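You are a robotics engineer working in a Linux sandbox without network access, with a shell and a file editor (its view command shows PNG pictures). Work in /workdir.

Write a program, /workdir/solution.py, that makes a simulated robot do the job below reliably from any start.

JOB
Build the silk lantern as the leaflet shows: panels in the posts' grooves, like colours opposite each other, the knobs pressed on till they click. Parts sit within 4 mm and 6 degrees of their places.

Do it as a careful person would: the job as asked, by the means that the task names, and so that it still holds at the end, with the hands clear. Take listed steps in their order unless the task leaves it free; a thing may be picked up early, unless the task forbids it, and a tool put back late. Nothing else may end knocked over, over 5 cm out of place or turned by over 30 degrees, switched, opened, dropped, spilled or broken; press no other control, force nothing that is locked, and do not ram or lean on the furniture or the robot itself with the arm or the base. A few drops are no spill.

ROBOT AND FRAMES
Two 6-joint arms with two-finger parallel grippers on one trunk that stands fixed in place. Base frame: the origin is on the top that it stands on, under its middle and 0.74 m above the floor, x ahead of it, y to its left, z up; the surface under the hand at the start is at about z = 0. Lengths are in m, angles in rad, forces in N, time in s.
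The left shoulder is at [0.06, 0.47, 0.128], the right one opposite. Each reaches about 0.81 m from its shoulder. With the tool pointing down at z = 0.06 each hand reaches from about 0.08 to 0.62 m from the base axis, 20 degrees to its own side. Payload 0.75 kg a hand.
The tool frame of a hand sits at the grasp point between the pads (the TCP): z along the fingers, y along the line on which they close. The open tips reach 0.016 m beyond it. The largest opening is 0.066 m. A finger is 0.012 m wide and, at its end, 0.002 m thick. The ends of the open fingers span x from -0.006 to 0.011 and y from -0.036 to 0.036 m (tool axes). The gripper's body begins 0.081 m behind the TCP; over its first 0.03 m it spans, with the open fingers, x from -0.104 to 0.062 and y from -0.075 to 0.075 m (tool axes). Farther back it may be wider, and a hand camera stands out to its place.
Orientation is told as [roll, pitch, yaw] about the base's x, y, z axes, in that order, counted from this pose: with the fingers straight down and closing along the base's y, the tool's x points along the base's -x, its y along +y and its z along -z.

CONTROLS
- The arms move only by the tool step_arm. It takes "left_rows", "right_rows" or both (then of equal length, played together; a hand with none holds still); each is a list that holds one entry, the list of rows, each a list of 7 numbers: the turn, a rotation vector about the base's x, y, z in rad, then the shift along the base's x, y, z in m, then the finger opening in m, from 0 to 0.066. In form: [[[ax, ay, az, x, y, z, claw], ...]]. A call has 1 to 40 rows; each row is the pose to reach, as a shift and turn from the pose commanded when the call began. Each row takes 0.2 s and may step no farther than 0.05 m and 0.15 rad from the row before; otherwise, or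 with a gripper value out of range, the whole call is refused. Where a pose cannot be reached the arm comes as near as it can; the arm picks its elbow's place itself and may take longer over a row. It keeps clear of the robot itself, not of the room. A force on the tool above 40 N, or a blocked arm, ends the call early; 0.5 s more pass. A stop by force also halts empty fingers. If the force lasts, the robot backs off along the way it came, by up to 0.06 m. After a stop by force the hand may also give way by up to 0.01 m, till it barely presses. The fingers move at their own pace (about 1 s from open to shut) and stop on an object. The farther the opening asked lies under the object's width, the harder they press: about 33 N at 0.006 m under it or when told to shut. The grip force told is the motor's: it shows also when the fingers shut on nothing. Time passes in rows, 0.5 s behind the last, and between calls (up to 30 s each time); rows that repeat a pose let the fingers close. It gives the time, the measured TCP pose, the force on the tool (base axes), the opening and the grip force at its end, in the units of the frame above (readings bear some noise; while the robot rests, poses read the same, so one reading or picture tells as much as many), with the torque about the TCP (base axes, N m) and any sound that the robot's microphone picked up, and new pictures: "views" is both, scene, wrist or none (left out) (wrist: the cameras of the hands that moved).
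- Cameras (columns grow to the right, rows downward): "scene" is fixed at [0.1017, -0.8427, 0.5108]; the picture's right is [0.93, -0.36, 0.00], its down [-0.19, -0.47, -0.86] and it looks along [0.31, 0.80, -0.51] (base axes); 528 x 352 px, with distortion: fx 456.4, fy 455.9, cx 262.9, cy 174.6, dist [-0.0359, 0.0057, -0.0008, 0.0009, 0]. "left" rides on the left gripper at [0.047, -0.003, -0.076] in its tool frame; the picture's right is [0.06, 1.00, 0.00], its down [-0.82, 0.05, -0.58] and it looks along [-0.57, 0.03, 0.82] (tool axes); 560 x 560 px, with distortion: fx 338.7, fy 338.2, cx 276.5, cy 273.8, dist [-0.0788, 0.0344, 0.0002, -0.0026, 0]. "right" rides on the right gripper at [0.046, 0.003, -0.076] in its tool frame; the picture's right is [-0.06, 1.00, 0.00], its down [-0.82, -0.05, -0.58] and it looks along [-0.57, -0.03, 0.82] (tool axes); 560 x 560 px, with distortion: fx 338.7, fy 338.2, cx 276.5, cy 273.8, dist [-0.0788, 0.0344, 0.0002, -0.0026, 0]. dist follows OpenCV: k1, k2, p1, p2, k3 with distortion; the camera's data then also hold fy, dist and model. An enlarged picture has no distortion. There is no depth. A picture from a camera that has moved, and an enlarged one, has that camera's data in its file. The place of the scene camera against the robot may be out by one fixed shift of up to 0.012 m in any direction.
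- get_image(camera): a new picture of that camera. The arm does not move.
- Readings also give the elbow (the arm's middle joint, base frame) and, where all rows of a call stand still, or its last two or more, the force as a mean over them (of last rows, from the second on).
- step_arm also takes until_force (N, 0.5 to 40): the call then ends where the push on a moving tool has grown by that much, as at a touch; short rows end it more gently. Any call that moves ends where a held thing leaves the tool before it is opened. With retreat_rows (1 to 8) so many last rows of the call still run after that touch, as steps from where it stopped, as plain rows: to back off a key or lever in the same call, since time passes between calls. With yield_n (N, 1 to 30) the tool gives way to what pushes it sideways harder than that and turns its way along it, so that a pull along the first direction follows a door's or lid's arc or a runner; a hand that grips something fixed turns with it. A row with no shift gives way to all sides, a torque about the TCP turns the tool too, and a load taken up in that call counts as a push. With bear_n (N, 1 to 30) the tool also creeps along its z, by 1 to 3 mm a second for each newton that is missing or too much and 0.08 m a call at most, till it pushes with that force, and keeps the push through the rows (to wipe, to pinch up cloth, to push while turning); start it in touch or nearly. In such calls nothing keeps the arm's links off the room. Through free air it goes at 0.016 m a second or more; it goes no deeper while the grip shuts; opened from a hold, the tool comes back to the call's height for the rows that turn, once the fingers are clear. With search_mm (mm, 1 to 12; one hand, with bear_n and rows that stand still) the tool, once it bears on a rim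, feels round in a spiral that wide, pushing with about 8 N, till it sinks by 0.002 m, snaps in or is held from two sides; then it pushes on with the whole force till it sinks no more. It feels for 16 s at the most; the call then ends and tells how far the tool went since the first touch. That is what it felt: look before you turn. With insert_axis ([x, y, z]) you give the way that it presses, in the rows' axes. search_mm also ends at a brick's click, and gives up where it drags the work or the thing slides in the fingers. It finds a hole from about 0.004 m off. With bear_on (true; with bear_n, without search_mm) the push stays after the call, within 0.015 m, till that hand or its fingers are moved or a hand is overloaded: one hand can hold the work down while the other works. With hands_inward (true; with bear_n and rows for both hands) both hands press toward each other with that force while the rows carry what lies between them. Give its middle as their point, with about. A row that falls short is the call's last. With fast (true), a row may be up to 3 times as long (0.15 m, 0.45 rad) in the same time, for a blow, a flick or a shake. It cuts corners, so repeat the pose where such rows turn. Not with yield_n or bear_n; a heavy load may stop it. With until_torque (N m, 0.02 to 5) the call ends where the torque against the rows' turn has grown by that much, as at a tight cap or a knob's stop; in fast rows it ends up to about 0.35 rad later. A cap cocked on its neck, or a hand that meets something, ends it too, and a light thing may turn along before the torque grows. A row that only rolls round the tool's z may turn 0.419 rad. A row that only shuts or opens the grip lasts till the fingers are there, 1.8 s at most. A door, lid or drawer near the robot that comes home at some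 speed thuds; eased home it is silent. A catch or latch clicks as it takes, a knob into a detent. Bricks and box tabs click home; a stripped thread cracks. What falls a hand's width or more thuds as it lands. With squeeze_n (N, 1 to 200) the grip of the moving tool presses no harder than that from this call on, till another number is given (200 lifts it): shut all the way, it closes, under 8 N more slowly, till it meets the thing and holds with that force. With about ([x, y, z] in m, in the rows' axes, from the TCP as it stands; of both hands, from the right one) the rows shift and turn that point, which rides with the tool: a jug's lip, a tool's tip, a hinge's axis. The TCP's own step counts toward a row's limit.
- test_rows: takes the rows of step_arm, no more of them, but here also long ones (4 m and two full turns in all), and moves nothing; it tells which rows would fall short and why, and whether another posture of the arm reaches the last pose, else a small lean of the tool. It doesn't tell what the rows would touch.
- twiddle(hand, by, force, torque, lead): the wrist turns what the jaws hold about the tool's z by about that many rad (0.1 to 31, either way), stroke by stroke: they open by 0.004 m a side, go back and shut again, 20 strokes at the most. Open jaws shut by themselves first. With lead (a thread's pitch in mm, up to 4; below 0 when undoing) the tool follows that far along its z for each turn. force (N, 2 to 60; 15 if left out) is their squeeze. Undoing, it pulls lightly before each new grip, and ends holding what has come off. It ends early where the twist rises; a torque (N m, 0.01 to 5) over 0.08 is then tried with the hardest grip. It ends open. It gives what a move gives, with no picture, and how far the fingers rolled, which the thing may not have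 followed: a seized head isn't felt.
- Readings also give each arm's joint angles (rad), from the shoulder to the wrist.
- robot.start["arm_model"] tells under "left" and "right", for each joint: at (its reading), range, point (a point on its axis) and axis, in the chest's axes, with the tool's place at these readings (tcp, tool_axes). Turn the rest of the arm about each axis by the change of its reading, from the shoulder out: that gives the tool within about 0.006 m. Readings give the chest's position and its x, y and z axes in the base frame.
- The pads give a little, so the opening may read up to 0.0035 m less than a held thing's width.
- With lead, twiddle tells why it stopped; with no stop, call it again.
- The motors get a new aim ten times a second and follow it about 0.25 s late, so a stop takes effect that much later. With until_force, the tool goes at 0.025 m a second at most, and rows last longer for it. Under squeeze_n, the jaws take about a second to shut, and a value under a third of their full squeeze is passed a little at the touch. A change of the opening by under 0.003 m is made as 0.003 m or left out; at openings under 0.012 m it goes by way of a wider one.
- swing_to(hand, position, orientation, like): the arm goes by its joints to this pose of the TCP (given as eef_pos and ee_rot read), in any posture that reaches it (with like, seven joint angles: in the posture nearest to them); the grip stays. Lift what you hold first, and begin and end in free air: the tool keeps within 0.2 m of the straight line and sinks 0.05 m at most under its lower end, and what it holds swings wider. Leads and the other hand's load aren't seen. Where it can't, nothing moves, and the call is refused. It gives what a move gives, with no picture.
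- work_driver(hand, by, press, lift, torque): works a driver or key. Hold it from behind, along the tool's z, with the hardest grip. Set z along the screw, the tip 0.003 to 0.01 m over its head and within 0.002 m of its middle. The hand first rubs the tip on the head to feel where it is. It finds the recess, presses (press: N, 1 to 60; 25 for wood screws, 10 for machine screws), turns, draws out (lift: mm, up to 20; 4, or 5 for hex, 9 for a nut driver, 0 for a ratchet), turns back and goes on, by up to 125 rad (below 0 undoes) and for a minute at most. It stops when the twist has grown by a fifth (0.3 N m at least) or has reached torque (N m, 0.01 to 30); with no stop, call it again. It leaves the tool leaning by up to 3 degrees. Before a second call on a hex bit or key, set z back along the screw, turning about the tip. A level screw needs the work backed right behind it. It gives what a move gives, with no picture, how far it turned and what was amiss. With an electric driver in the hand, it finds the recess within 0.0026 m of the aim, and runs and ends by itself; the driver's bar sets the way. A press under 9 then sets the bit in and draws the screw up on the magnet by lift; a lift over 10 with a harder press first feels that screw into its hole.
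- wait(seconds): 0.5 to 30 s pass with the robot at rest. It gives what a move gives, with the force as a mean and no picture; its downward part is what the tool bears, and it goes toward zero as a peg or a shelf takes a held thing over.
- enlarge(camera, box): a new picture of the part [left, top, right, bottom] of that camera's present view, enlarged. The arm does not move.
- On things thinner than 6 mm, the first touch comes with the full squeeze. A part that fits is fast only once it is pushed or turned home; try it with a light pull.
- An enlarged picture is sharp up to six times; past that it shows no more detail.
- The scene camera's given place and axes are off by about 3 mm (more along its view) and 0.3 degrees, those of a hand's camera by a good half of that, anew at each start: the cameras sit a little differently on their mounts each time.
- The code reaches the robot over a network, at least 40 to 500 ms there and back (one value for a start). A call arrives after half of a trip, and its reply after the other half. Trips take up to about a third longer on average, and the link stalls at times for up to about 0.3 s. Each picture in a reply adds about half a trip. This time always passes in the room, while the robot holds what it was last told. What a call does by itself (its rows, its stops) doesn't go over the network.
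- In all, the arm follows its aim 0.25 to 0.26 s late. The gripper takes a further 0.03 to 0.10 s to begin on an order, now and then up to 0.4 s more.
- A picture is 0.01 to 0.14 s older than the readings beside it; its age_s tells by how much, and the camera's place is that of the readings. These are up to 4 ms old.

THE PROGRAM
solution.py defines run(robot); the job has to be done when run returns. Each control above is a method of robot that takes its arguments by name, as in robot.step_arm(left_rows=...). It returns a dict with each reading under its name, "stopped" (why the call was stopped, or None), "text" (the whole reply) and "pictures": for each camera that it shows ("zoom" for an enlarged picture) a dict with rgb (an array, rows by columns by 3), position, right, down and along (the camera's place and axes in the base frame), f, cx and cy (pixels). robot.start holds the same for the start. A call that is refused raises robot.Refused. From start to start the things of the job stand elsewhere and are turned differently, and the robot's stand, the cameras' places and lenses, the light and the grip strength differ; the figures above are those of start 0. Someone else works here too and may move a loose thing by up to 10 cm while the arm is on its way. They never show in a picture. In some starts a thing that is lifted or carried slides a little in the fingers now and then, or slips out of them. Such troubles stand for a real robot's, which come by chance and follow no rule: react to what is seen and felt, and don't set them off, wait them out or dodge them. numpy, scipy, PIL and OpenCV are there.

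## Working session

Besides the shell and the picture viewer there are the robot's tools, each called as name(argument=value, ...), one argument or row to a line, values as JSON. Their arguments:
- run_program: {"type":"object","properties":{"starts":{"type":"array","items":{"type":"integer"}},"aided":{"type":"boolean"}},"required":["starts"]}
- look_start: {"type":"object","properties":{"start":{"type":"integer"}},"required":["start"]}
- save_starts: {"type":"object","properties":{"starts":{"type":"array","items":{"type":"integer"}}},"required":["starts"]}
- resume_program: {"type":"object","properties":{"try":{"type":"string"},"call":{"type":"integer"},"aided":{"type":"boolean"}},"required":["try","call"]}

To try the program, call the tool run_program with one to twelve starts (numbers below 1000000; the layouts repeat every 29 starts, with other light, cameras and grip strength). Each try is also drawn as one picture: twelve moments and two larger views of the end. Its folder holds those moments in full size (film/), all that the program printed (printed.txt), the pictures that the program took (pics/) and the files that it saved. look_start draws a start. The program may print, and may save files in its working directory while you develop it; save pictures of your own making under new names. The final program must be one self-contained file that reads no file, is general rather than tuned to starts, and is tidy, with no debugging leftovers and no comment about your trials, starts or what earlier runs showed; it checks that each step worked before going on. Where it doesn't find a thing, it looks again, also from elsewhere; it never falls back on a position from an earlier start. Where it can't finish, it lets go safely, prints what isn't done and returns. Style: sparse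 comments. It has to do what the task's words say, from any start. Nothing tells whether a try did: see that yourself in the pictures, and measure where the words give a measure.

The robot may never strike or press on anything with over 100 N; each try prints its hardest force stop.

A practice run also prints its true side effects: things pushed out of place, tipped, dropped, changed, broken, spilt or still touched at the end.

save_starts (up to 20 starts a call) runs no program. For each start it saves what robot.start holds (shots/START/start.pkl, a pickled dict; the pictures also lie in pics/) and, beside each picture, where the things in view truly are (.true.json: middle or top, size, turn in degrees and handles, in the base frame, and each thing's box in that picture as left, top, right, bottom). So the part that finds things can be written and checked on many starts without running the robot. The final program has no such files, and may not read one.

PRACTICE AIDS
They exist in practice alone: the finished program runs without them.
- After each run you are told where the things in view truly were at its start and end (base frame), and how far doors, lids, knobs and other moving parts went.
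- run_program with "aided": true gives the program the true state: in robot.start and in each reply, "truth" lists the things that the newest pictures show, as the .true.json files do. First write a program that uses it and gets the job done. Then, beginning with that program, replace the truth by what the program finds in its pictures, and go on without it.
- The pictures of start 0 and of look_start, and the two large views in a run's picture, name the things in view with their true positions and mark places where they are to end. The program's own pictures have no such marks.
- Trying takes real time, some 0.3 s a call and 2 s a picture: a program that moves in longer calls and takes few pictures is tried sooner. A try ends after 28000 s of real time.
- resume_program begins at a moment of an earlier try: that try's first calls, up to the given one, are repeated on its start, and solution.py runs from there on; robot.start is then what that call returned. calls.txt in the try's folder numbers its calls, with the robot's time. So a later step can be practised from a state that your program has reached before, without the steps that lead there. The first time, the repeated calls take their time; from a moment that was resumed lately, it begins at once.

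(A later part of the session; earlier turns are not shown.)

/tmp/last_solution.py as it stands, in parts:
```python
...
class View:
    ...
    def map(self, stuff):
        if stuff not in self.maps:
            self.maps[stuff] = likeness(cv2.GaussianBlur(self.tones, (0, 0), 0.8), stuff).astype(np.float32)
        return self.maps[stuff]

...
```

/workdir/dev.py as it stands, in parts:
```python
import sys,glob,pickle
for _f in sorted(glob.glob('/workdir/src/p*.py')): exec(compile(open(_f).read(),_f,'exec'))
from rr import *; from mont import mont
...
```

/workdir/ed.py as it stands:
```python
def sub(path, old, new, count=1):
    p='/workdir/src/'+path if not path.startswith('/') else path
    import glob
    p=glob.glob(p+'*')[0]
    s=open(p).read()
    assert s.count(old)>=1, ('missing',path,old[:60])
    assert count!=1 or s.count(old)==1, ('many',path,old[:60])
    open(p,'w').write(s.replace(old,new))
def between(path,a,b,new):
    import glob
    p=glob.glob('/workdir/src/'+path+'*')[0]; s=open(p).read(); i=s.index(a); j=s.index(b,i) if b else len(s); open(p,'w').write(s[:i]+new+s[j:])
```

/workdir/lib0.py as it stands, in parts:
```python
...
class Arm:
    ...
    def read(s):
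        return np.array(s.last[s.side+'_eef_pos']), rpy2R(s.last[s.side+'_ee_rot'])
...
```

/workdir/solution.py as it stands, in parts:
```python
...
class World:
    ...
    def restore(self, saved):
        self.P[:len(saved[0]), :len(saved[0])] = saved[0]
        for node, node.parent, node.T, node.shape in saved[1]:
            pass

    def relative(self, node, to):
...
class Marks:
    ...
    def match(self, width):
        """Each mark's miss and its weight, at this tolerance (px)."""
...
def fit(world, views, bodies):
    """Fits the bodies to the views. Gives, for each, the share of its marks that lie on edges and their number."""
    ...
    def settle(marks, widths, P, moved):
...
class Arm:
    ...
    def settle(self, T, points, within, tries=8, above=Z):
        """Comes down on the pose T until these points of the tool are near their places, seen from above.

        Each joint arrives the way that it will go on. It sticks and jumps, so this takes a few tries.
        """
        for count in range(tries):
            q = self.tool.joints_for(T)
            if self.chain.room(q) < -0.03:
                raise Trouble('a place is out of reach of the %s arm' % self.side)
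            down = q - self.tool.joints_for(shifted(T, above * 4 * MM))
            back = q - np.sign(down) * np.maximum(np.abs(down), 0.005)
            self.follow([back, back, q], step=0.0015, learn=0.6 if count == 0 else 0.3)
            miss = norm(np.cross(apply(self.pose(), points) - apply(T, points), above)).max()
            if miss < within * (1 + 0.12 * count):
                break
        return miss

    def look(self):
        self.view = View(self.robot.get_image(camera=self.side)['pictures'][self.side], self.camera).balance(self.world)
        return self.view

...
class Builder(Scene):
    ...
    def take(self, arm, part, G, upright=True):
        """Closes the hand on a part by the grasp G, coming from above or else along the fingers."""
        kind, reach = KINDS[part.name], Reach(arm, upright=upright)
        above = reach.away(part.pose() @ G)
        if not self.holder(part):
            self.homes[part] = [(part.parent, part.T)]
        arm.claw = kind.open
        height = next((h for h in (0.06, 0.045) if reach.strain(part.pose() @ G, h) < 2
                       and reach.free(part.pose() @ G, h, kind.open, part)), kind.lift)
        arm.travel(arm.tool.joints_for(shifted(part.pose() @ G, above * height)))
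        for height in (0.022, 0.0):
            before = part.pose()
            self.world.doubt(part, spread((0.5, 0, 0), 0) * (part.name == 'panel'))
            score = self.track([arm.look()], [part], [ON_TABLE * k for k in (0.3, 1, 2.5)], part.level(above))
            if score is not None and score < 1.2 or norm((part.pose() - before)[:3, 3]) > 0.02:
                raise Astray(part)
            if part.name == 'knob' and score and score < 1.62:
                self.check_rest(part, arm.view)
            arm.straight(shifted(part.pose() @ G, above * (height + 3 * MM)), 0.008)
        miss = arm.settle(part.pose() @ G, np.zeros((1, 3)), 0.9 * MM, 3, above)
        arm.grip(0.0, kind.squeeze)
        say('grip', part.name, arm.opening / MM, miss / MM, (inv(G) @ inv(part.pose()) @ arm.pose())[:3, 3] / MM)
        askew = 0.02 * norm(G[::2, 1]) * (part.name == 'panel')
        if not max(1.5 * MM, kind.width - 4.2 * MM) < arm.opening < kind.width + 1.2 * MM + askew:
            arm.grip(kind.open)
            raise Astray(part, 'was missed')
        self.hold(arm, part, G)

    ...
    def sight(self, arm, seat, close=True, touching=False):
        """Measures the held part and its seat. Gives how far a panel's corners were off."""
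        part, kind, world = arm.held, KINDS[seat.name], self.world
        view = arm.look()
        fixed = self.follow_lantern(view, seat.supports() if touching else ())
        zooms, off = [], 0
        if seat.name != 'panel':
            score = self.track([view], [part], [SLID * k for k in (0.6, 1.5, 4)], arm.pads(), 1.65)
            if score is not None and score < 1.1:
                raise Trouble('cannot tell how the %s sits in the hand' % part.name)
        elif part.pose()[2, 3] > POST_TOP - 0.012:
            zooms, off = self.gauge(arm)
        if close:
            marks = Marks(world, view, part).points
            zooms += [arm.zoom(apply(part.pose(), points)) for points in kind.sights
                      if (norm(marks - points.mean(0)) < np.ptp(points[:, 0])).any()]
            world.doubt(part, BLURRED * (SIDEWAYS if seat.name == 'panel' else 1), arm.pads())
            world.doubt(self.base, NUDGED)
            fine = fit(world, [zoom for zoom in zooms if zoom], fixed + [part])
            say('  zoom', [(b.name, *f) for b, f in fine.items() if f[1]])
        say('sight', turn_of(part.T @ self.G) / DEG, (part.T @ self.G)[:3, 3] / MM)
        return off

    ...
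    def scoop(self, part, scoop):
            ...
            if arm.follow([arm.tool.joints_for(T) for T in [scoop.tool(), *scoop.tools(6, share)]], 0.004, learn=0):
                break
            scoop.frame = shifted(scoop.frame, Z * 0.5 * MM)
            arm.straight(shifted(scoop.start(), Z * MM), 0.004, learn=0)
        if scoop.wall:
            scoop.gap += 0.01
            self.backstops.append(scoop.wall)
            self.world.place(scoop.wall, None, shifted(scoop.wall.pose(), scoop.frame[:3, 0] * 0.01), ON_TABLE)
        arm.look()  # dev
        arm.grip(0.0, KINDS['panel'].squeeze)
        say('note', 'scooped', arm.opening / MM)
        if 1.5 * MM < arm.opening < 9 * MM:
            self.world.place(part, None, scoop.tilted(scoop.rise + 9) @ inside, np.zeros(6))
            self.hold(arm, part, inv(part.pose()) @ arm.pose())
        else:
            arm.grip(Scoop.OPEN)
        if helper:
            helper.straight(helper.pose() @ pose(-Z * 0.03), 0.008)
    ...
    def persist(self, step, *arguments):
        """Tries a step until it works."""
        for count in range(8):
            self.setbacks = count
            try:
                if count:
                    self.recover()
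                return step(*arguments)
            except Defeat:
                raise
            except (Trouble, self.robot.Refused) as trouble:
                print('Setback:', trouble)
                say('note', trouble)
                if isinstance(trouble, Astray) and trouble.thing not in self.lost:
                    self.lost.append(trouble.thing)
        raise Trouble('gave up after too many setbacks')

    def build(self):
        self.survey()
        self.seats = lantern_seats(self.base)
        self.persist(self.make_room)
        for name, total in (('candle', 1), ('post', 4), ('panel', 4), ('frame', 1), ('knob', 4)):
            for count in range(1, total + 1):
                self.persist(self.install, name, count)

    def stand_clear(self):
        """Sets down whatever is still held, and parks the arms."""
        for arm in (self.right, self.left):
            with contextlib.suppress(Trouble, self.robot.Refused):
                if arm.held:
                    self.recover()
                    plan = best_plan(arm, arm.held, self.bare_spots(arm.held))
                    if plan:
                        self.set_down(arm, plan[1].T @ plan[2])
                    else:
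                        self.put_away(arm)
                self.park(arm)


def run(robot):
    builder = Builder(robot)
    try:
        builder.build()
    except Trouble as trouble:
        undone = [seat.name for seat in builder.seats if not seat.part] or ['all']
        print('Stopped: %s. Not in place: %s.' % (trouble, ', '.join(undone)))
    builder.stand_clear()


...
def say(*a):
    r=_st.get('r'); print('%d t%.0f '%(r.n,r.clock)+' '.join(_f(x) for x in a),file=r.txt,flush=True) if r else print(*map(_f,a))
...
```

```bash
cd /workdir; cat > e.py <<'E'
from ed import *
sub('p2',"""        for node, node.parent, node.T, node.shape in saved[1]:
            pass
""","""        for node, *values in saved[1]:
            node.parent, node.T, node.shape = values
""")
sub('p6',"        arm.look()  # dev\n","")
sub('p6',"""                self.persist(self.install, name, count)
""","""                self.persist(self.install, name, count)
        self.persist(self.inspect)
""")
sub('p6',"""    except Trouble as trouble:
        undone""","""    except Exception as trouble:
        undone""")
sub('p6',"""            except (Trouble, self.robot.Refused) as trouble:
                print('Setback:', trouble)
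                say('note', trouble)
""","""            except Exception as trouble:
                print('Setback:', trouble)
                say('note', trouble if isinstance(trouble, (Trouble, self.robot.Refused)) else _tb.format_exc())
""")
sub('p6',"with contextlib.suppress(Trouble, self.robot.Refused):","with contextlib.suppress(Exception):")
E
python e.py; cat > clean.py <<'E'
# builds the final solution.py from src
import glob,re,ast,sys
s=''.join(open(f).read() for f in sorted(glob.glob('/workdir/src/p*.py')))
s=''.join(l for l in s.splitlines(True) if not re.match(r'\s*say\(',l) and not l.rstrip().endswith('# dev'))
s,n=re.subn(r"        def state\(\):\n.*\n\n","",s); assert n==1
s=s.replace('miss = arm.settle(','arm.settle(').replace('fine = fit(','fit(').replace("""            if miss < within * (1 + 0.12 * count):
                break
        return miss
""","""            if miss < within * (1 + 0.12 * count):
                break
""")
t=ast.parse(s)
loads={n.id for n in ast.walk(t) if isinstance(n,ast.Name) and isinstance(n.ctx,ast.Load)}|{n.attr for n in ast.walk(t) if isinstance(n,ast.Attribute) and isinstance(n.ctx,ast.Load)}
for n in ast.walk(t):
    if isinstance(n,(ast.FunctionDef,ast.ClassDef)) and n.name not in loads and not n.name.startswith('__') and n.name!='run': print('unused def',n.name)
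    if isinstance(n,ast.Attribute) and isinstance(n.ctx,ast.Store) and n.attr not in loads: print('unused attr',n.attr)
    if isinstance(n,ast.Name) and isinstance(n.ctx,ast.Store) and n.id not in loads and n.id!='_': print('unused name',n.id,n.lineno)
    if isinstance(n,ast.FunctionDef):
        L={m.id for m in ast.walk(n) if isinstance(m,ast.Name) and isinstance(m.ctx,ast.Load)}
        for v in {m.id for m in ast.walk(n) if isinstance(m,ast.Name) and isinstance(m.ctx,ast.Store)}|{a.arg for a in n.args.args}:
            if v not in L and v not in('_','self'): print('unused local',n.name,v)
import builtins
defs={n.name for n in ast.walk(t) if isinstance(n,(ast.FunctionDef,ast.ClassDef))}|{n.id for n in ast.walk(t) if isinstance(n,ast.Name) and isinstance(n.ctx,ast.Store)}|{a.arg for n in ast.walk(t) if isinstance(n,ast.arguments) for a in n.args+[x for x in (n.vararg,n.kwarg) if x]}|{(a.asname or a.name) for n in ast.walk(t) if isinstance(n,(ast.Import,ast.ImportFrom)) for a in n.names}|{n.name for n in ast.walk(t) if isinstance(n,ast.ExceptHandler)}|set(dir(builtins))
print('undefined',{n.id for n in ast.walk(t) if isinstance(n,ast.Name)}-defs, 'lines',s.count('\n'),'long',sum(len(l)>130 for l in s.split('\n')),max(map(len,s.split('\n'))))
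open(sys.argv[1] if len(sys.argv)>1 else '/workdir/solution.py','w').write(s)
E
python clean.py /tmp/final.py; grep -n "#" /tmp/final.py | grep -v -- "-----"; awk 'length>130 {print FILENAME": "FNR": "length}' src/p*.py | wc -l
```

```text
unused local search score
unused local __init__ who
undefined set() lines 2926 long 25 148
531:# Lightness, redness and yellowness of log colours, against the table top.
1814:            yield grasp((0, 0, 18), yaw, lean, 5 if steep else 7), 0.5 * cost + 0.5 * (lean > 0)  # leaning so hides the neck
2533:            except Astray:  # a part that is stuck bends the wrist
28
```

```bash
cd /workdir && ls && wc -l src/*.py && cat mk.sh && cat clean.py
```

```text
a1.py
a10.py
a11.py
a2.py
a3.py
a4.py
a4.txt
a5.py
a6.py
a7.py
a8.py
a9.py
c1.py
c2.py
c3.py
c4.py
cal0.py
cap.py
cases
clean.py
d1.py
d2.py
d3.py
d4.py
dev.py
devlog.py
e.py
e1.py
e2.py
e3.py
e4.py
e5.py
e6.py
e7.py
ed.py
ex1.py
ex2.py
ex3.py
exh.py
exp1.py
f1.py
f2.py
g1.py
g2.py
g3.py
g4.py
g5.py
g6.py
g7.py
g8.py
gg.py
gr.py
gt.py
k1.py
k2.py
k3.py
k4.py
k5.py
kin0.py
kn.py
lib0.py
mem.py
mk.sh
mkF.sh
mont.py
nt.sh
o2.py
ov.py
pat
pat.py
pics
pv.py
res.py
rk.py
rp.py
rr.py
runs
scen.py
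scenF.py
scen_old.py
shots
sl.sh
slips.py
sm.py
snap.py
snaps
solution.py
src
src_v1
src_v2
src_v3
src_v4
src_v5
src_v5b
src_v6
src_v6j
st.py
st.sh
start0
states
sv.py
t1.py
t2.py
truth.py
v
x1.py
x2.py
x3.py
   380 src/p1_core.py
   663 src/p2_vision.py
   379 src/p3_arm.py
   350 src/p4_scene.py
   477 src/p5_grasps.py
   707 src/p6_job.py
  2956 total
cd /workdir && cat src/p*.py devlog.py > solution.py
if [ -n "$1" ]; then echo "SCEN='$1'" >> solution.py; cat scen.py >> solution.py; fi
python -c "import solution"
# builds the final solution.py from src
import glob,re,ast,sys
s=''.join(open(f).read() for f in sorted(glob.glob('/workdir/src/p*.py')))
s=''.join(l for l in s.splitlines(True) if not re.match(r'\s*say\(',l) and not l.rstrip().endswith('# dev'))
s,n=re.subn(r"        def state\(\):\n.*\n\n","",s); assert n==1
s=s.replace('miss = arm.settle(','arm.settle(').replace('fine = fit(','fit(').replace("""            if miss < within * (1 + 0.12 * count):
                break
        return miss
""","""            if miss < within * (1 + 0.12 * count):
                break
""")
t=ast.parse(s)
loads={n.id for n in ast.walk(t) if isinstance(n,ast.Name) and isinstance(n.ctx,ast.Load)}|{n.attr for n in ast.walk(t) if isinstance(n,ast.Attribute) and isinstance(n.ctx,ast.Load)}
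for n in ast.walk(t):
    if isinstance(n,(ast.FunctionDef,ast.ClassDef)) and n.name not in loads and not n.name.startswith('__') and n.name!='run': print('unused def',n.name)
    if isinstance(n,ast.Attribute) and isinstance(n.ctx,ast.Store) and n.attr not in loads: print('unused attr',n.attr)
    if isinstance(n,ast.Name) and isinstance(n.ctx,ast.Store) and n.id not in loads and n.id!='_': print('unused name',n.id,n.lineno)
    if isinstance(n,ast.FunctionDef):
        L={m.id for m in ast.walk(n) if isinstance(m,ast.Name) and isinstance(m.ctx,ast.Load)}
        for v in {m.id for m in ast.walk(n) if isinstance(m,ast.Name) and isinstance(m.ctx,ast.Store)}|{a.arg for a in n.args.args}:
            if v not in L and v not in('_','self'): print('unused local',n.name,v)
import builtins
defs={n.name for n in ast.walk(t) if isinstance(n,(ast.FunctionDef,ast.ClassDef))}|{n.id for n in ast.walk(t) if isinstance(n,ast.Name) and isinstance(n.ctx,ast.Store)}|{a.arg for n in ast.walk(t) if isinstance(n,ast.arguments) for a in n.args+[x for x in (n.vararg,n.kwarg) if x]}|{(a.asname or a.name) for n in ast.walk(t) if isinstance(n,(ast.Import,ast.ImportFrom)) for a in n.names}|{n.name for n in ast.walk(t) if isinstance(n,ast.ExceptHandler)}|set(dir(builtins))
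print('undefined',{n.id for n in ast.walk(t) if isinstance(n,ast.Name)}-defs, 'lines',s.count('\n'),'long',sum(len(l)>130 for l in s.split('\n')),max(map(len,s.split('\n'))))
open(sys.argv[1] if len(sys.argv)>1 else '/workdir/solution.py','w').write(s)
```

```bash
cd /workdir && python clean.py /tmp/final.py && sed -n 1,400p /tmp/final.py
```

```text
unused local search score
unused local __init__ who
undefined set() lines 2926 long 25 148
"""Builds the silk lantern: candle, posts, panels, frame, knobs.

Every part is tracked by fitting its model to the edges in the hand cameras' pictures. The same
filter learns how far the arms are from their readings. Each part is steered home by sight.
"""
import contextlib
import itertools

import cv2
import numpy as np
from scipy.ndimage import median_filter
from scipy.spatial import ConvexHull
from scipy.spatial.transform import Rotation

MM = 0.001
DEG = np.pi / 180
X, Y, Z = np.eye(3)
TOOL_DOWN = np.diag([-1.0, 1.0, -1.0])
RNG = np.random.default_rng(0)


class Trouble(Exception):
    """A step did not work."""


class Defeat(Trouble):
    """Trying again would not help."""


class Astray(Trouble):
    """A thing is not where it was thought to be."""

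    def __init__(self, thing, how='is not in its place'):
        super().__init__('the %s %s' % (thing.name, how))
        self.thing = thing


# ---------------------------------------------------------------- poses

def rot_x(a):
    c, s = np.cos(a), np.sin(a)
    return np.array([[1.0, 0, 0], [0, c, -s], [0, s, c]])


def rot_y(a):
    c, s = np.cos(a), np.sin(a)
    return np.array([[c, 0, s], [0, 1.0, 0], [-s, 0, c]])


def rot_z(a):
    c, s = np.cos(a), np.sin(a)
    return np.array([[c, -s, 0], [s, c, 0], [0, 0, 1.0]])


def rot_of(vector):
    return cv2.Rodrigues(np.array(vector, float))[0]


def turn_of(R):
    return Rotation.from_matrix(R[:3, :3]).as_rotvec()


def pose(p=(0, 0, 0), R=None):
    T = np.eye(4)
    T[:3, 3] = p
    if R is not None:
        T[:3, :3] = R
    return T


def inv(T):
    return pose(-T[:3, 3] @ T[:3, :3], T[:3, :3].T)


def apply(T, points):
    return np.asarray(points, float) @ T[:3, :3].T + T[:3, 3]


def shifted(T, by):
    return pose(T[:3, 3] + by, T[:3, :3])


def skew(v):
    return np.array([[0, -v[2], v[1]], [v[2], 0, -v[0]], [-v[1], v[0], 0]])


def adjoint(T):
    A = np.zeros((6, 6))
    A[:3, :3] = A[3:, 3:] = T[:3, :3]
    A[3:, :3] = skew(T[:3, 3]) @ T[:3, :3]
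    return A


def norm(v):
    return np.linalg.norm(v, axis=-1)


def unit(v):
    v = np.asarray(v, float)
    return v / (norm(v)[..., None] + 1e-12)


def yaw_of(T):
    return np.arctan2(T[1, 0], T[0, 0])


def tilt_of(T):
    return np.arccos(np.clip(T[2, 2], -1, 1))


def blend(A, B, t):
    return pose(A[:3, 3] + t * (B[:3, 3] - A[:3, 3]), rot_of(t * turn_of(B[:3, :3] @ A[:3, :3].T)) @ A[:3, :3])


def spread(turn_deg, shift_mm):
    return np.r_[np.broadcast_to(turn_deg, 3) * DEG, np.broadcast_to(shift_mm, 3) * MM]


# ---------------------------------------------------------------- kinematics

class Chain:
    """A six-joint arm with a spherical wrist; all links point up at zero."""

    def __init__(self, start, side):
        model = start['arm_model'][side]
        points = np.array(model['point'])
        self.shoulder = points[1] + np.round(start['chest position'], 3)
        self.upper, self.fore = norm(points[3] - points[1]), norm(points[5] - points[3])
        self.hand = round(norm(model['tcp'] - points[5]), 3)
        outward = np.cross(model['axis'][1], Z) @ (points[3] - points[1])
        self.bend = np.arctan2(outward, points[3, 2] - points[1, 2]) - model['at'][1]
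        self.low, self.high = np.array(model['range'])[[0, 1, 3, 4, 5, 6]].T.copy()
        self.low[2] = self.bend + 0.26
        self.low[4] = 0.22

    def links(self, q):
        """The tool's pose, the joints' axes and a point on each."""
        A = rot_z(q[0])
        B = A @ rot_y(q[1] + q[2])
        C = B @ rot_z(q[3])
        R = C @ rot_y(q[4]) @ rot_z(q[5])
        lean = q[1] + self.bend
        elbow = self.shoulder + self.upper * (A[:, 0] * np.sin(lean) + Z * np.cos(lean))
        wrist = elbow + self.fore * B[:, 2]
        axes = np.array([Z, A[:, 1], A[:, 1], B[:, 2], C[:, 1], R[:, 2]])
        points = np.array([self.shoulder, self.shoulder, elbow, wrist, wrist, wrist])
        return pose(wrist + self.hand * R[:, 2], R), axes, points

    def forward(self, q):
        return self.links(q)[0]

    def solve(self, T, margin=None):
        """Joint angles for a tool pose; with a margin, None unless they are that far inside their ranges."""
        w = T[:3, 3] - self.hand * T[:3, 2] - self.shoulder
        c = (w @ w - self.upper ** 2 - self.fore ** 2) / (2 * self.upper * self.fore)
        b = np.arccos(np.clip(c, -1, 1))
        lean = np.arctan2(np.hypot(w[0], w[1]), w[2]) - np.arctan2(self.fore * np.sin(b), self.upper + self.fore * np.cos(b))
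        waist = np.arctan2(w[1], w[0])
        M = (rot_z(waist) @ rot_y(lean + b)).T @ T[:3, :3]
        q = np.array([waist, lean - self.bend, b + self.bend, np.arctan2(M[1, 2], M[0, 2]),
                      np.arccos(np.clip(M[2, 2], -1, 1)), np.arctan2(M[2, 1], -M[2, 0])])
        return q if margin is None or self.room(q) >= margin else None

    def room(self, q):
        return min((q - self.low).min(), (self.high - q).min())


# ---------------------------------------------------------------- shapes

TABLE, WOOD, BRASS, WAX, FLAME, PINK, TEAL, BLACK, PINE, SILK, PAPER = range(11)
SIDES = 12
PITCH = 54 * MM
CORNERS = [np.array([sx * PITCH, sy * PITCH, 0]) for sx, sy in ((-1, -1), (1, -1), (1, 1), (-1, 1))]
BASE_TOP = 30 * MM
SOCKET_FLOOR = 8 * MM
POST_WOOD = 137 * MM
POST_TIP = 159 * MM
PANEL_W, PANEL_H = 96 * MM, 114 * MM
FRAME_H = 12 * MM
STAND_FLOOR = 8 * MM
STAND_TOP = 28 * MM


class Shape:
    """Convex solids, plus the edges and round outlines that show in a picture. Given in mm."""

    def __init__(self):
        self.planes, self.stuff, self.cloud, self.edges, self.rounds = [], [], [], [], []

    def solid(self, points, stuff):
        points = np.array(points, float) * MM
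        planes = np.unique(ConvexHull(points).equations.round(7), axis=0)
        self.planes.append(np.resize(planes, (SIDES + 2, 4)))
        self.stuff.append(stuff)
        self.cloud.append(points)
        on = np.abs(points @ planes[:, :3].T + planes[:, 3]) < 1e-5
        for i, j in itertools.combinations(range(len(points)), 2):
            if (on[i] & on[j]).sum() >= 2:
                count = min(12, int(norm(points[i] - points[j]) / 0.012))
                self.cloud.append(np.linspace(points[i], points[j], count + 2)[1:-1])

    def edge(self, a, b, slack=0.15, dark=(0, 0, 0), border=False):
        """dark points to the darker side; a border counts only where two materials meet."""
        self.edges.append(np.r_[np.array(a) * MM, np.array(b) * MM, dark, slack * MM, border, 1])

    def loop(self, points, slack=0.15, hole=False, border=False):
        points = np.array(points, float)
        for a, b in zip(points, np.roll(points, -1, 0)):
            self.edge(a, b, slack, unit(points.mean(0) - (a + b) / 2) * hole, border)
            self.edges[-1][-1] = max(1, len(points) / 4) if hole else 1

    def box(self, low, high, stuff, edges=True):
        points = np.array(list(itertools.product(*zip(low, high))), float)
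        self.solid(points, stuff)
        for a, b in itertools.combinations(points, 2):
            if edges and (a != b).sum() == 1:
                self.edge(a, b)

    def turned(self, profile, stuff, slack=0.15, solid=None):
        self.rounds.append((np.concatenate([ring(r, z, 40) for r, z in profile]) * MM, slack * MM))
        r, low, high = solid or (max(r for r, _ in profile), profile[0][1], profile[-1][1])
        self.solid(np.r_[ring(r, low, SIDES), ring(r, high, SIDES)], stuff)

    def done(self):
        self.planes, self.stuff = np.array(self.planes), np.array(self.stuff)
        self.edges = np.array(self.edges).reshape(-1, 12)
        self.cloud = np.concatenate(self.cloud)
        self.middle = (self.cloud.min(0) + self.cloud.max(0)) / 2
        self.radius = norm(self.cloud - self.middle).max()
        return self

    def samples(self):
        """Points just under the surface: (the points, the number of each one's material, the materials)."""
        points = RNG.uniform(self.cloud.min(0), self.cloud.max(0), (12000, 3))
        depth = np.array([(points @ planes[:, :3].T + planes[:, 3]).max(1) for planes in self.planes])
        stuff = np.where(np.abs(depth.min(0) + 1.5 * MM) < 1.5 * MM, self.stuff[depth.argmin(0)], -1)
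        stuffs = np.unique(stuff[stuff >= 0])
        groups = [points[stuff == s][:max(14, int(70 * (stuff == s).sum() / (stuff >= 0).sum()))] for s in stuffs]
        return np.concatenate(groups), np.repeat(np.arange(len(groups)), [len(g) for g in groups]), stuffs

    def distance(self, points):
        out = points @ self.planes[..., :3].reshape(-1, 3).T + self.planes[..., 3].ravel()
        return out.reshape(*points.shape[:-1], len(self.planes), -1).max(-1).min(-1)


def compound(parts):
    """One shape made of (shape, pose) parts."""
    s = Shape()
    for shape, T in parts:
        s.planes += list(shape.planes @ inv(T))
        s.stuff += list(shape.stuff)
        s.cloud.append(apply(T, shape.cloud))
        e = shape.edges
        s.edges += list(np.c_[apply(T, e[:, :3]), apply(T, e[:, 3:6]), e[:, 6:9] @ T[:3, :3].T, e[:, 9:]])
        s.rounds += [(apply(T, points), slack) for points, slack in shape.rounds]
    return s.done()


def ring(r, z, n, at=(0, 0)):
    a = np.arange(n) * 2 * np.pi / n
    return np.c_[at[0] + r * np.cos(a), at[1] + r * np.sin(a), np.full(n, z)]


def square(half, z, at=(0, 0)):
    return np.array([[at[0] + sx * half, at[1] + sy * half, z] for sx, sy in ((-1, -1), (1, -1), (1, 1), (-1, 1))])


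def base_shape():
    s = Shape()
    s.box((-78, -78, 0), (78, 78, 30), WOOD)
    for c in CORNERS:
        s.loop(square(10.6, 29.6, c / MM), 0.4, hole=True)
    s.loop(ring(19.8, 29.6, 16), 0.5, hole=True)
    return s.done()


def groove_edges(s, R):
    def at(*p):
        return R @ p
    for y in (-3.2, 3.2):
        s.edge(at(10, y, 137), at(5, y, 137), 0.1)
        s.edge(at(10, y, 137), at(10, y, 20), 0.15, dark=at(0, -np.sign(y), 0))
    s.edge(at(5, -3.2, 137), at(5, 3.2, 137), 0.1)


def post_shape(grooves=(0, 1)):
    """The grooves face +x and +y."""
    s = Shape()
    s.box((-10, -10, 0), (10, 10, 137), WOOD, edges=False)
    s.loop(square(10, 0), hole=-1)
    for k in range(4):
        R = rot_z(k * np.pi / 2)
        s.edge(R @ (10, 10, 0), R @ (10, 10, 137))
        for y in (-1, 1):
            s.edge(R @ (10, 10 * y, 137), R @ (10, 3.2 * y, 137), 0.1)
        if k in grooves:
            groove_edges(s, R)
    s.turned([(3.5, 137), (3.5, 155), (1.2, 159)], BRASS, 0.1, solid=(3.5, 137, 157))
    return s.done()


def panel_shape(colour):
    s = Shape()
    for low, high in (((-48, 0), (-39, 114)), ((39, 0), (48, 114)), ((-39, 0), (39, 9)), ((-39, 105), (39, 114))):
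        s.box((low[0], -2.5, low[1]), (high[0], 2.5, high[1]), WOOD, edges=False)
    s.box((-39, -0.5, 9), (39, 0.5, 105), colour, edges=False)
    outline = [(-48, 0), (48, 0), (48, 114), (-48, 114)]
    for x, z in outline:
        s.edge((x, -2.5, z), (x, 2.5, z), 0.1)
    for y in (-1, 1):
        s.loop([(x, 2.5 * y, z) for x, z in outline])
        for depth in (2.5, 0.5):
            s.loop([(x, depth * y, z) for x, z in ((-39, 9), (39, 9), (39, 105), (-39, 105))], 0.25, border=True)
    return s.done()


def frame_shape():
    s = Shape()
    for k in range(4):
        s.solid(np.array(list(itertools.product((-68, 68), (40, 68), (0, 12)))) @ rot_z(k * np.pi / 2), WOOD)
    for half in (40, 68):
        s.loop(square(half, 0), 0.2)
        s.loop(square(half, 12))
    for a, b in zip(square(68, 0), square(68, 12)):
        s.edge(a, b)
    for c in CORNERS:
        s.loop(ring(4.2, 12, 8, c / MM), 0.2, hole=True)
    return s.done()


def candle_shape():
    s = Shape()
    s.turned([(19, 0), (19, 48)], WAX, 0.2)
    for z in (0, 48):
        s.loop(ring(19, z, 24), 0.2)
    s.turned([(1.5, 48), (4, 54), (3.3, 59), (0.6, 65)], FLAME, 0.4, solid=(3.5, 48, 62))
    return s.done()


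def knob_shape():
    s = Shape()
    s.turned([(8.3, 0), (8.3, 12)], BRASS, 0.2)
    s.loop(ring(3.8, 0, 8), 0.3)
    s.turned([(8.6, 12), (10.6, 15), (11, 18.5), (9.8, 22), (6, 24.3), (1, 25)], BRASS, 0.25, solid=(10, 13.5, 23))
    return s.done()


def plain_shape(low, high, stuff, edges=False):
    s = Shape()
    s.box(low, high, stuff, edges)
    return s.done()


def foot_shape():
    """What an arm stands on, about its shoulder."""
    s = Shape()
    s.solid(np.r_[ring(114, -128, SIDES), ring(114, -114, SIDES)], BLACK)
    s.solid(np.r_[ring(84, -128, SIDES), ring(84, 30, SIDES)], BLACK)
    return s.done()


def finger_shape(sign):
    """The inner face of the tip lies at y = 0."""
    def slab(z, x0, x1, inner, outer):
        return [(x, y * sign, z) for x in (x0, x1) for y in (inner, outer)]
    s = Shape()
    s.solid(slab(16, -2.5, 7.5, 0, 2) + slab(-50, -20.7, 16, 4.9, 42), BLACK)
    s.solid(slab(-50, -20.7, 16, 4.9, 42) + slab(-81, -24, 22, 7, 42), BLACK)
    s.edge((7.5, 0, 16), (-2.5, 0, 16), 0.3)
    s.edge((-2.5, 0, 16), (-15.3, 3.4 * sign, -30.3), 0.3)
    s.edge((7.5, 2 * sign, 16), (10, 14 * sign, -3.8), 0.5)
    return s.done()


def palm_shape():
    s = Shape()
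    for low, high in (((-45, -75, -125), (62, 75, -81)), ((-112, -30, -160), (-45, 30, -85)),
                      ((28, -22, -81), (64, 22, -66)), ((-42, -45, -235), (42, 45, -125))):
        s.box(low, high, BLACK, edges=False)
    return s.done()


# ---------------------------------------------------------------- the estimate

class Node:
    """A frame whose pose in its parent is being estimated."""

    def __init__(self, world, name, parent, T, sigma=(), shape=None):
        self.world, self.name, self.parent, self.T, self.shape = world, name, parent, T, shape
        self.part = world.grow(sigma)
        world.nodes.append(self)

    def local(self):
        return self.T

    def pose(self):
        return self.local() if self.parent is None else self.parent.pose() @ self.local()

    def own_twists(self):
        return adjoint(self.pose())
```

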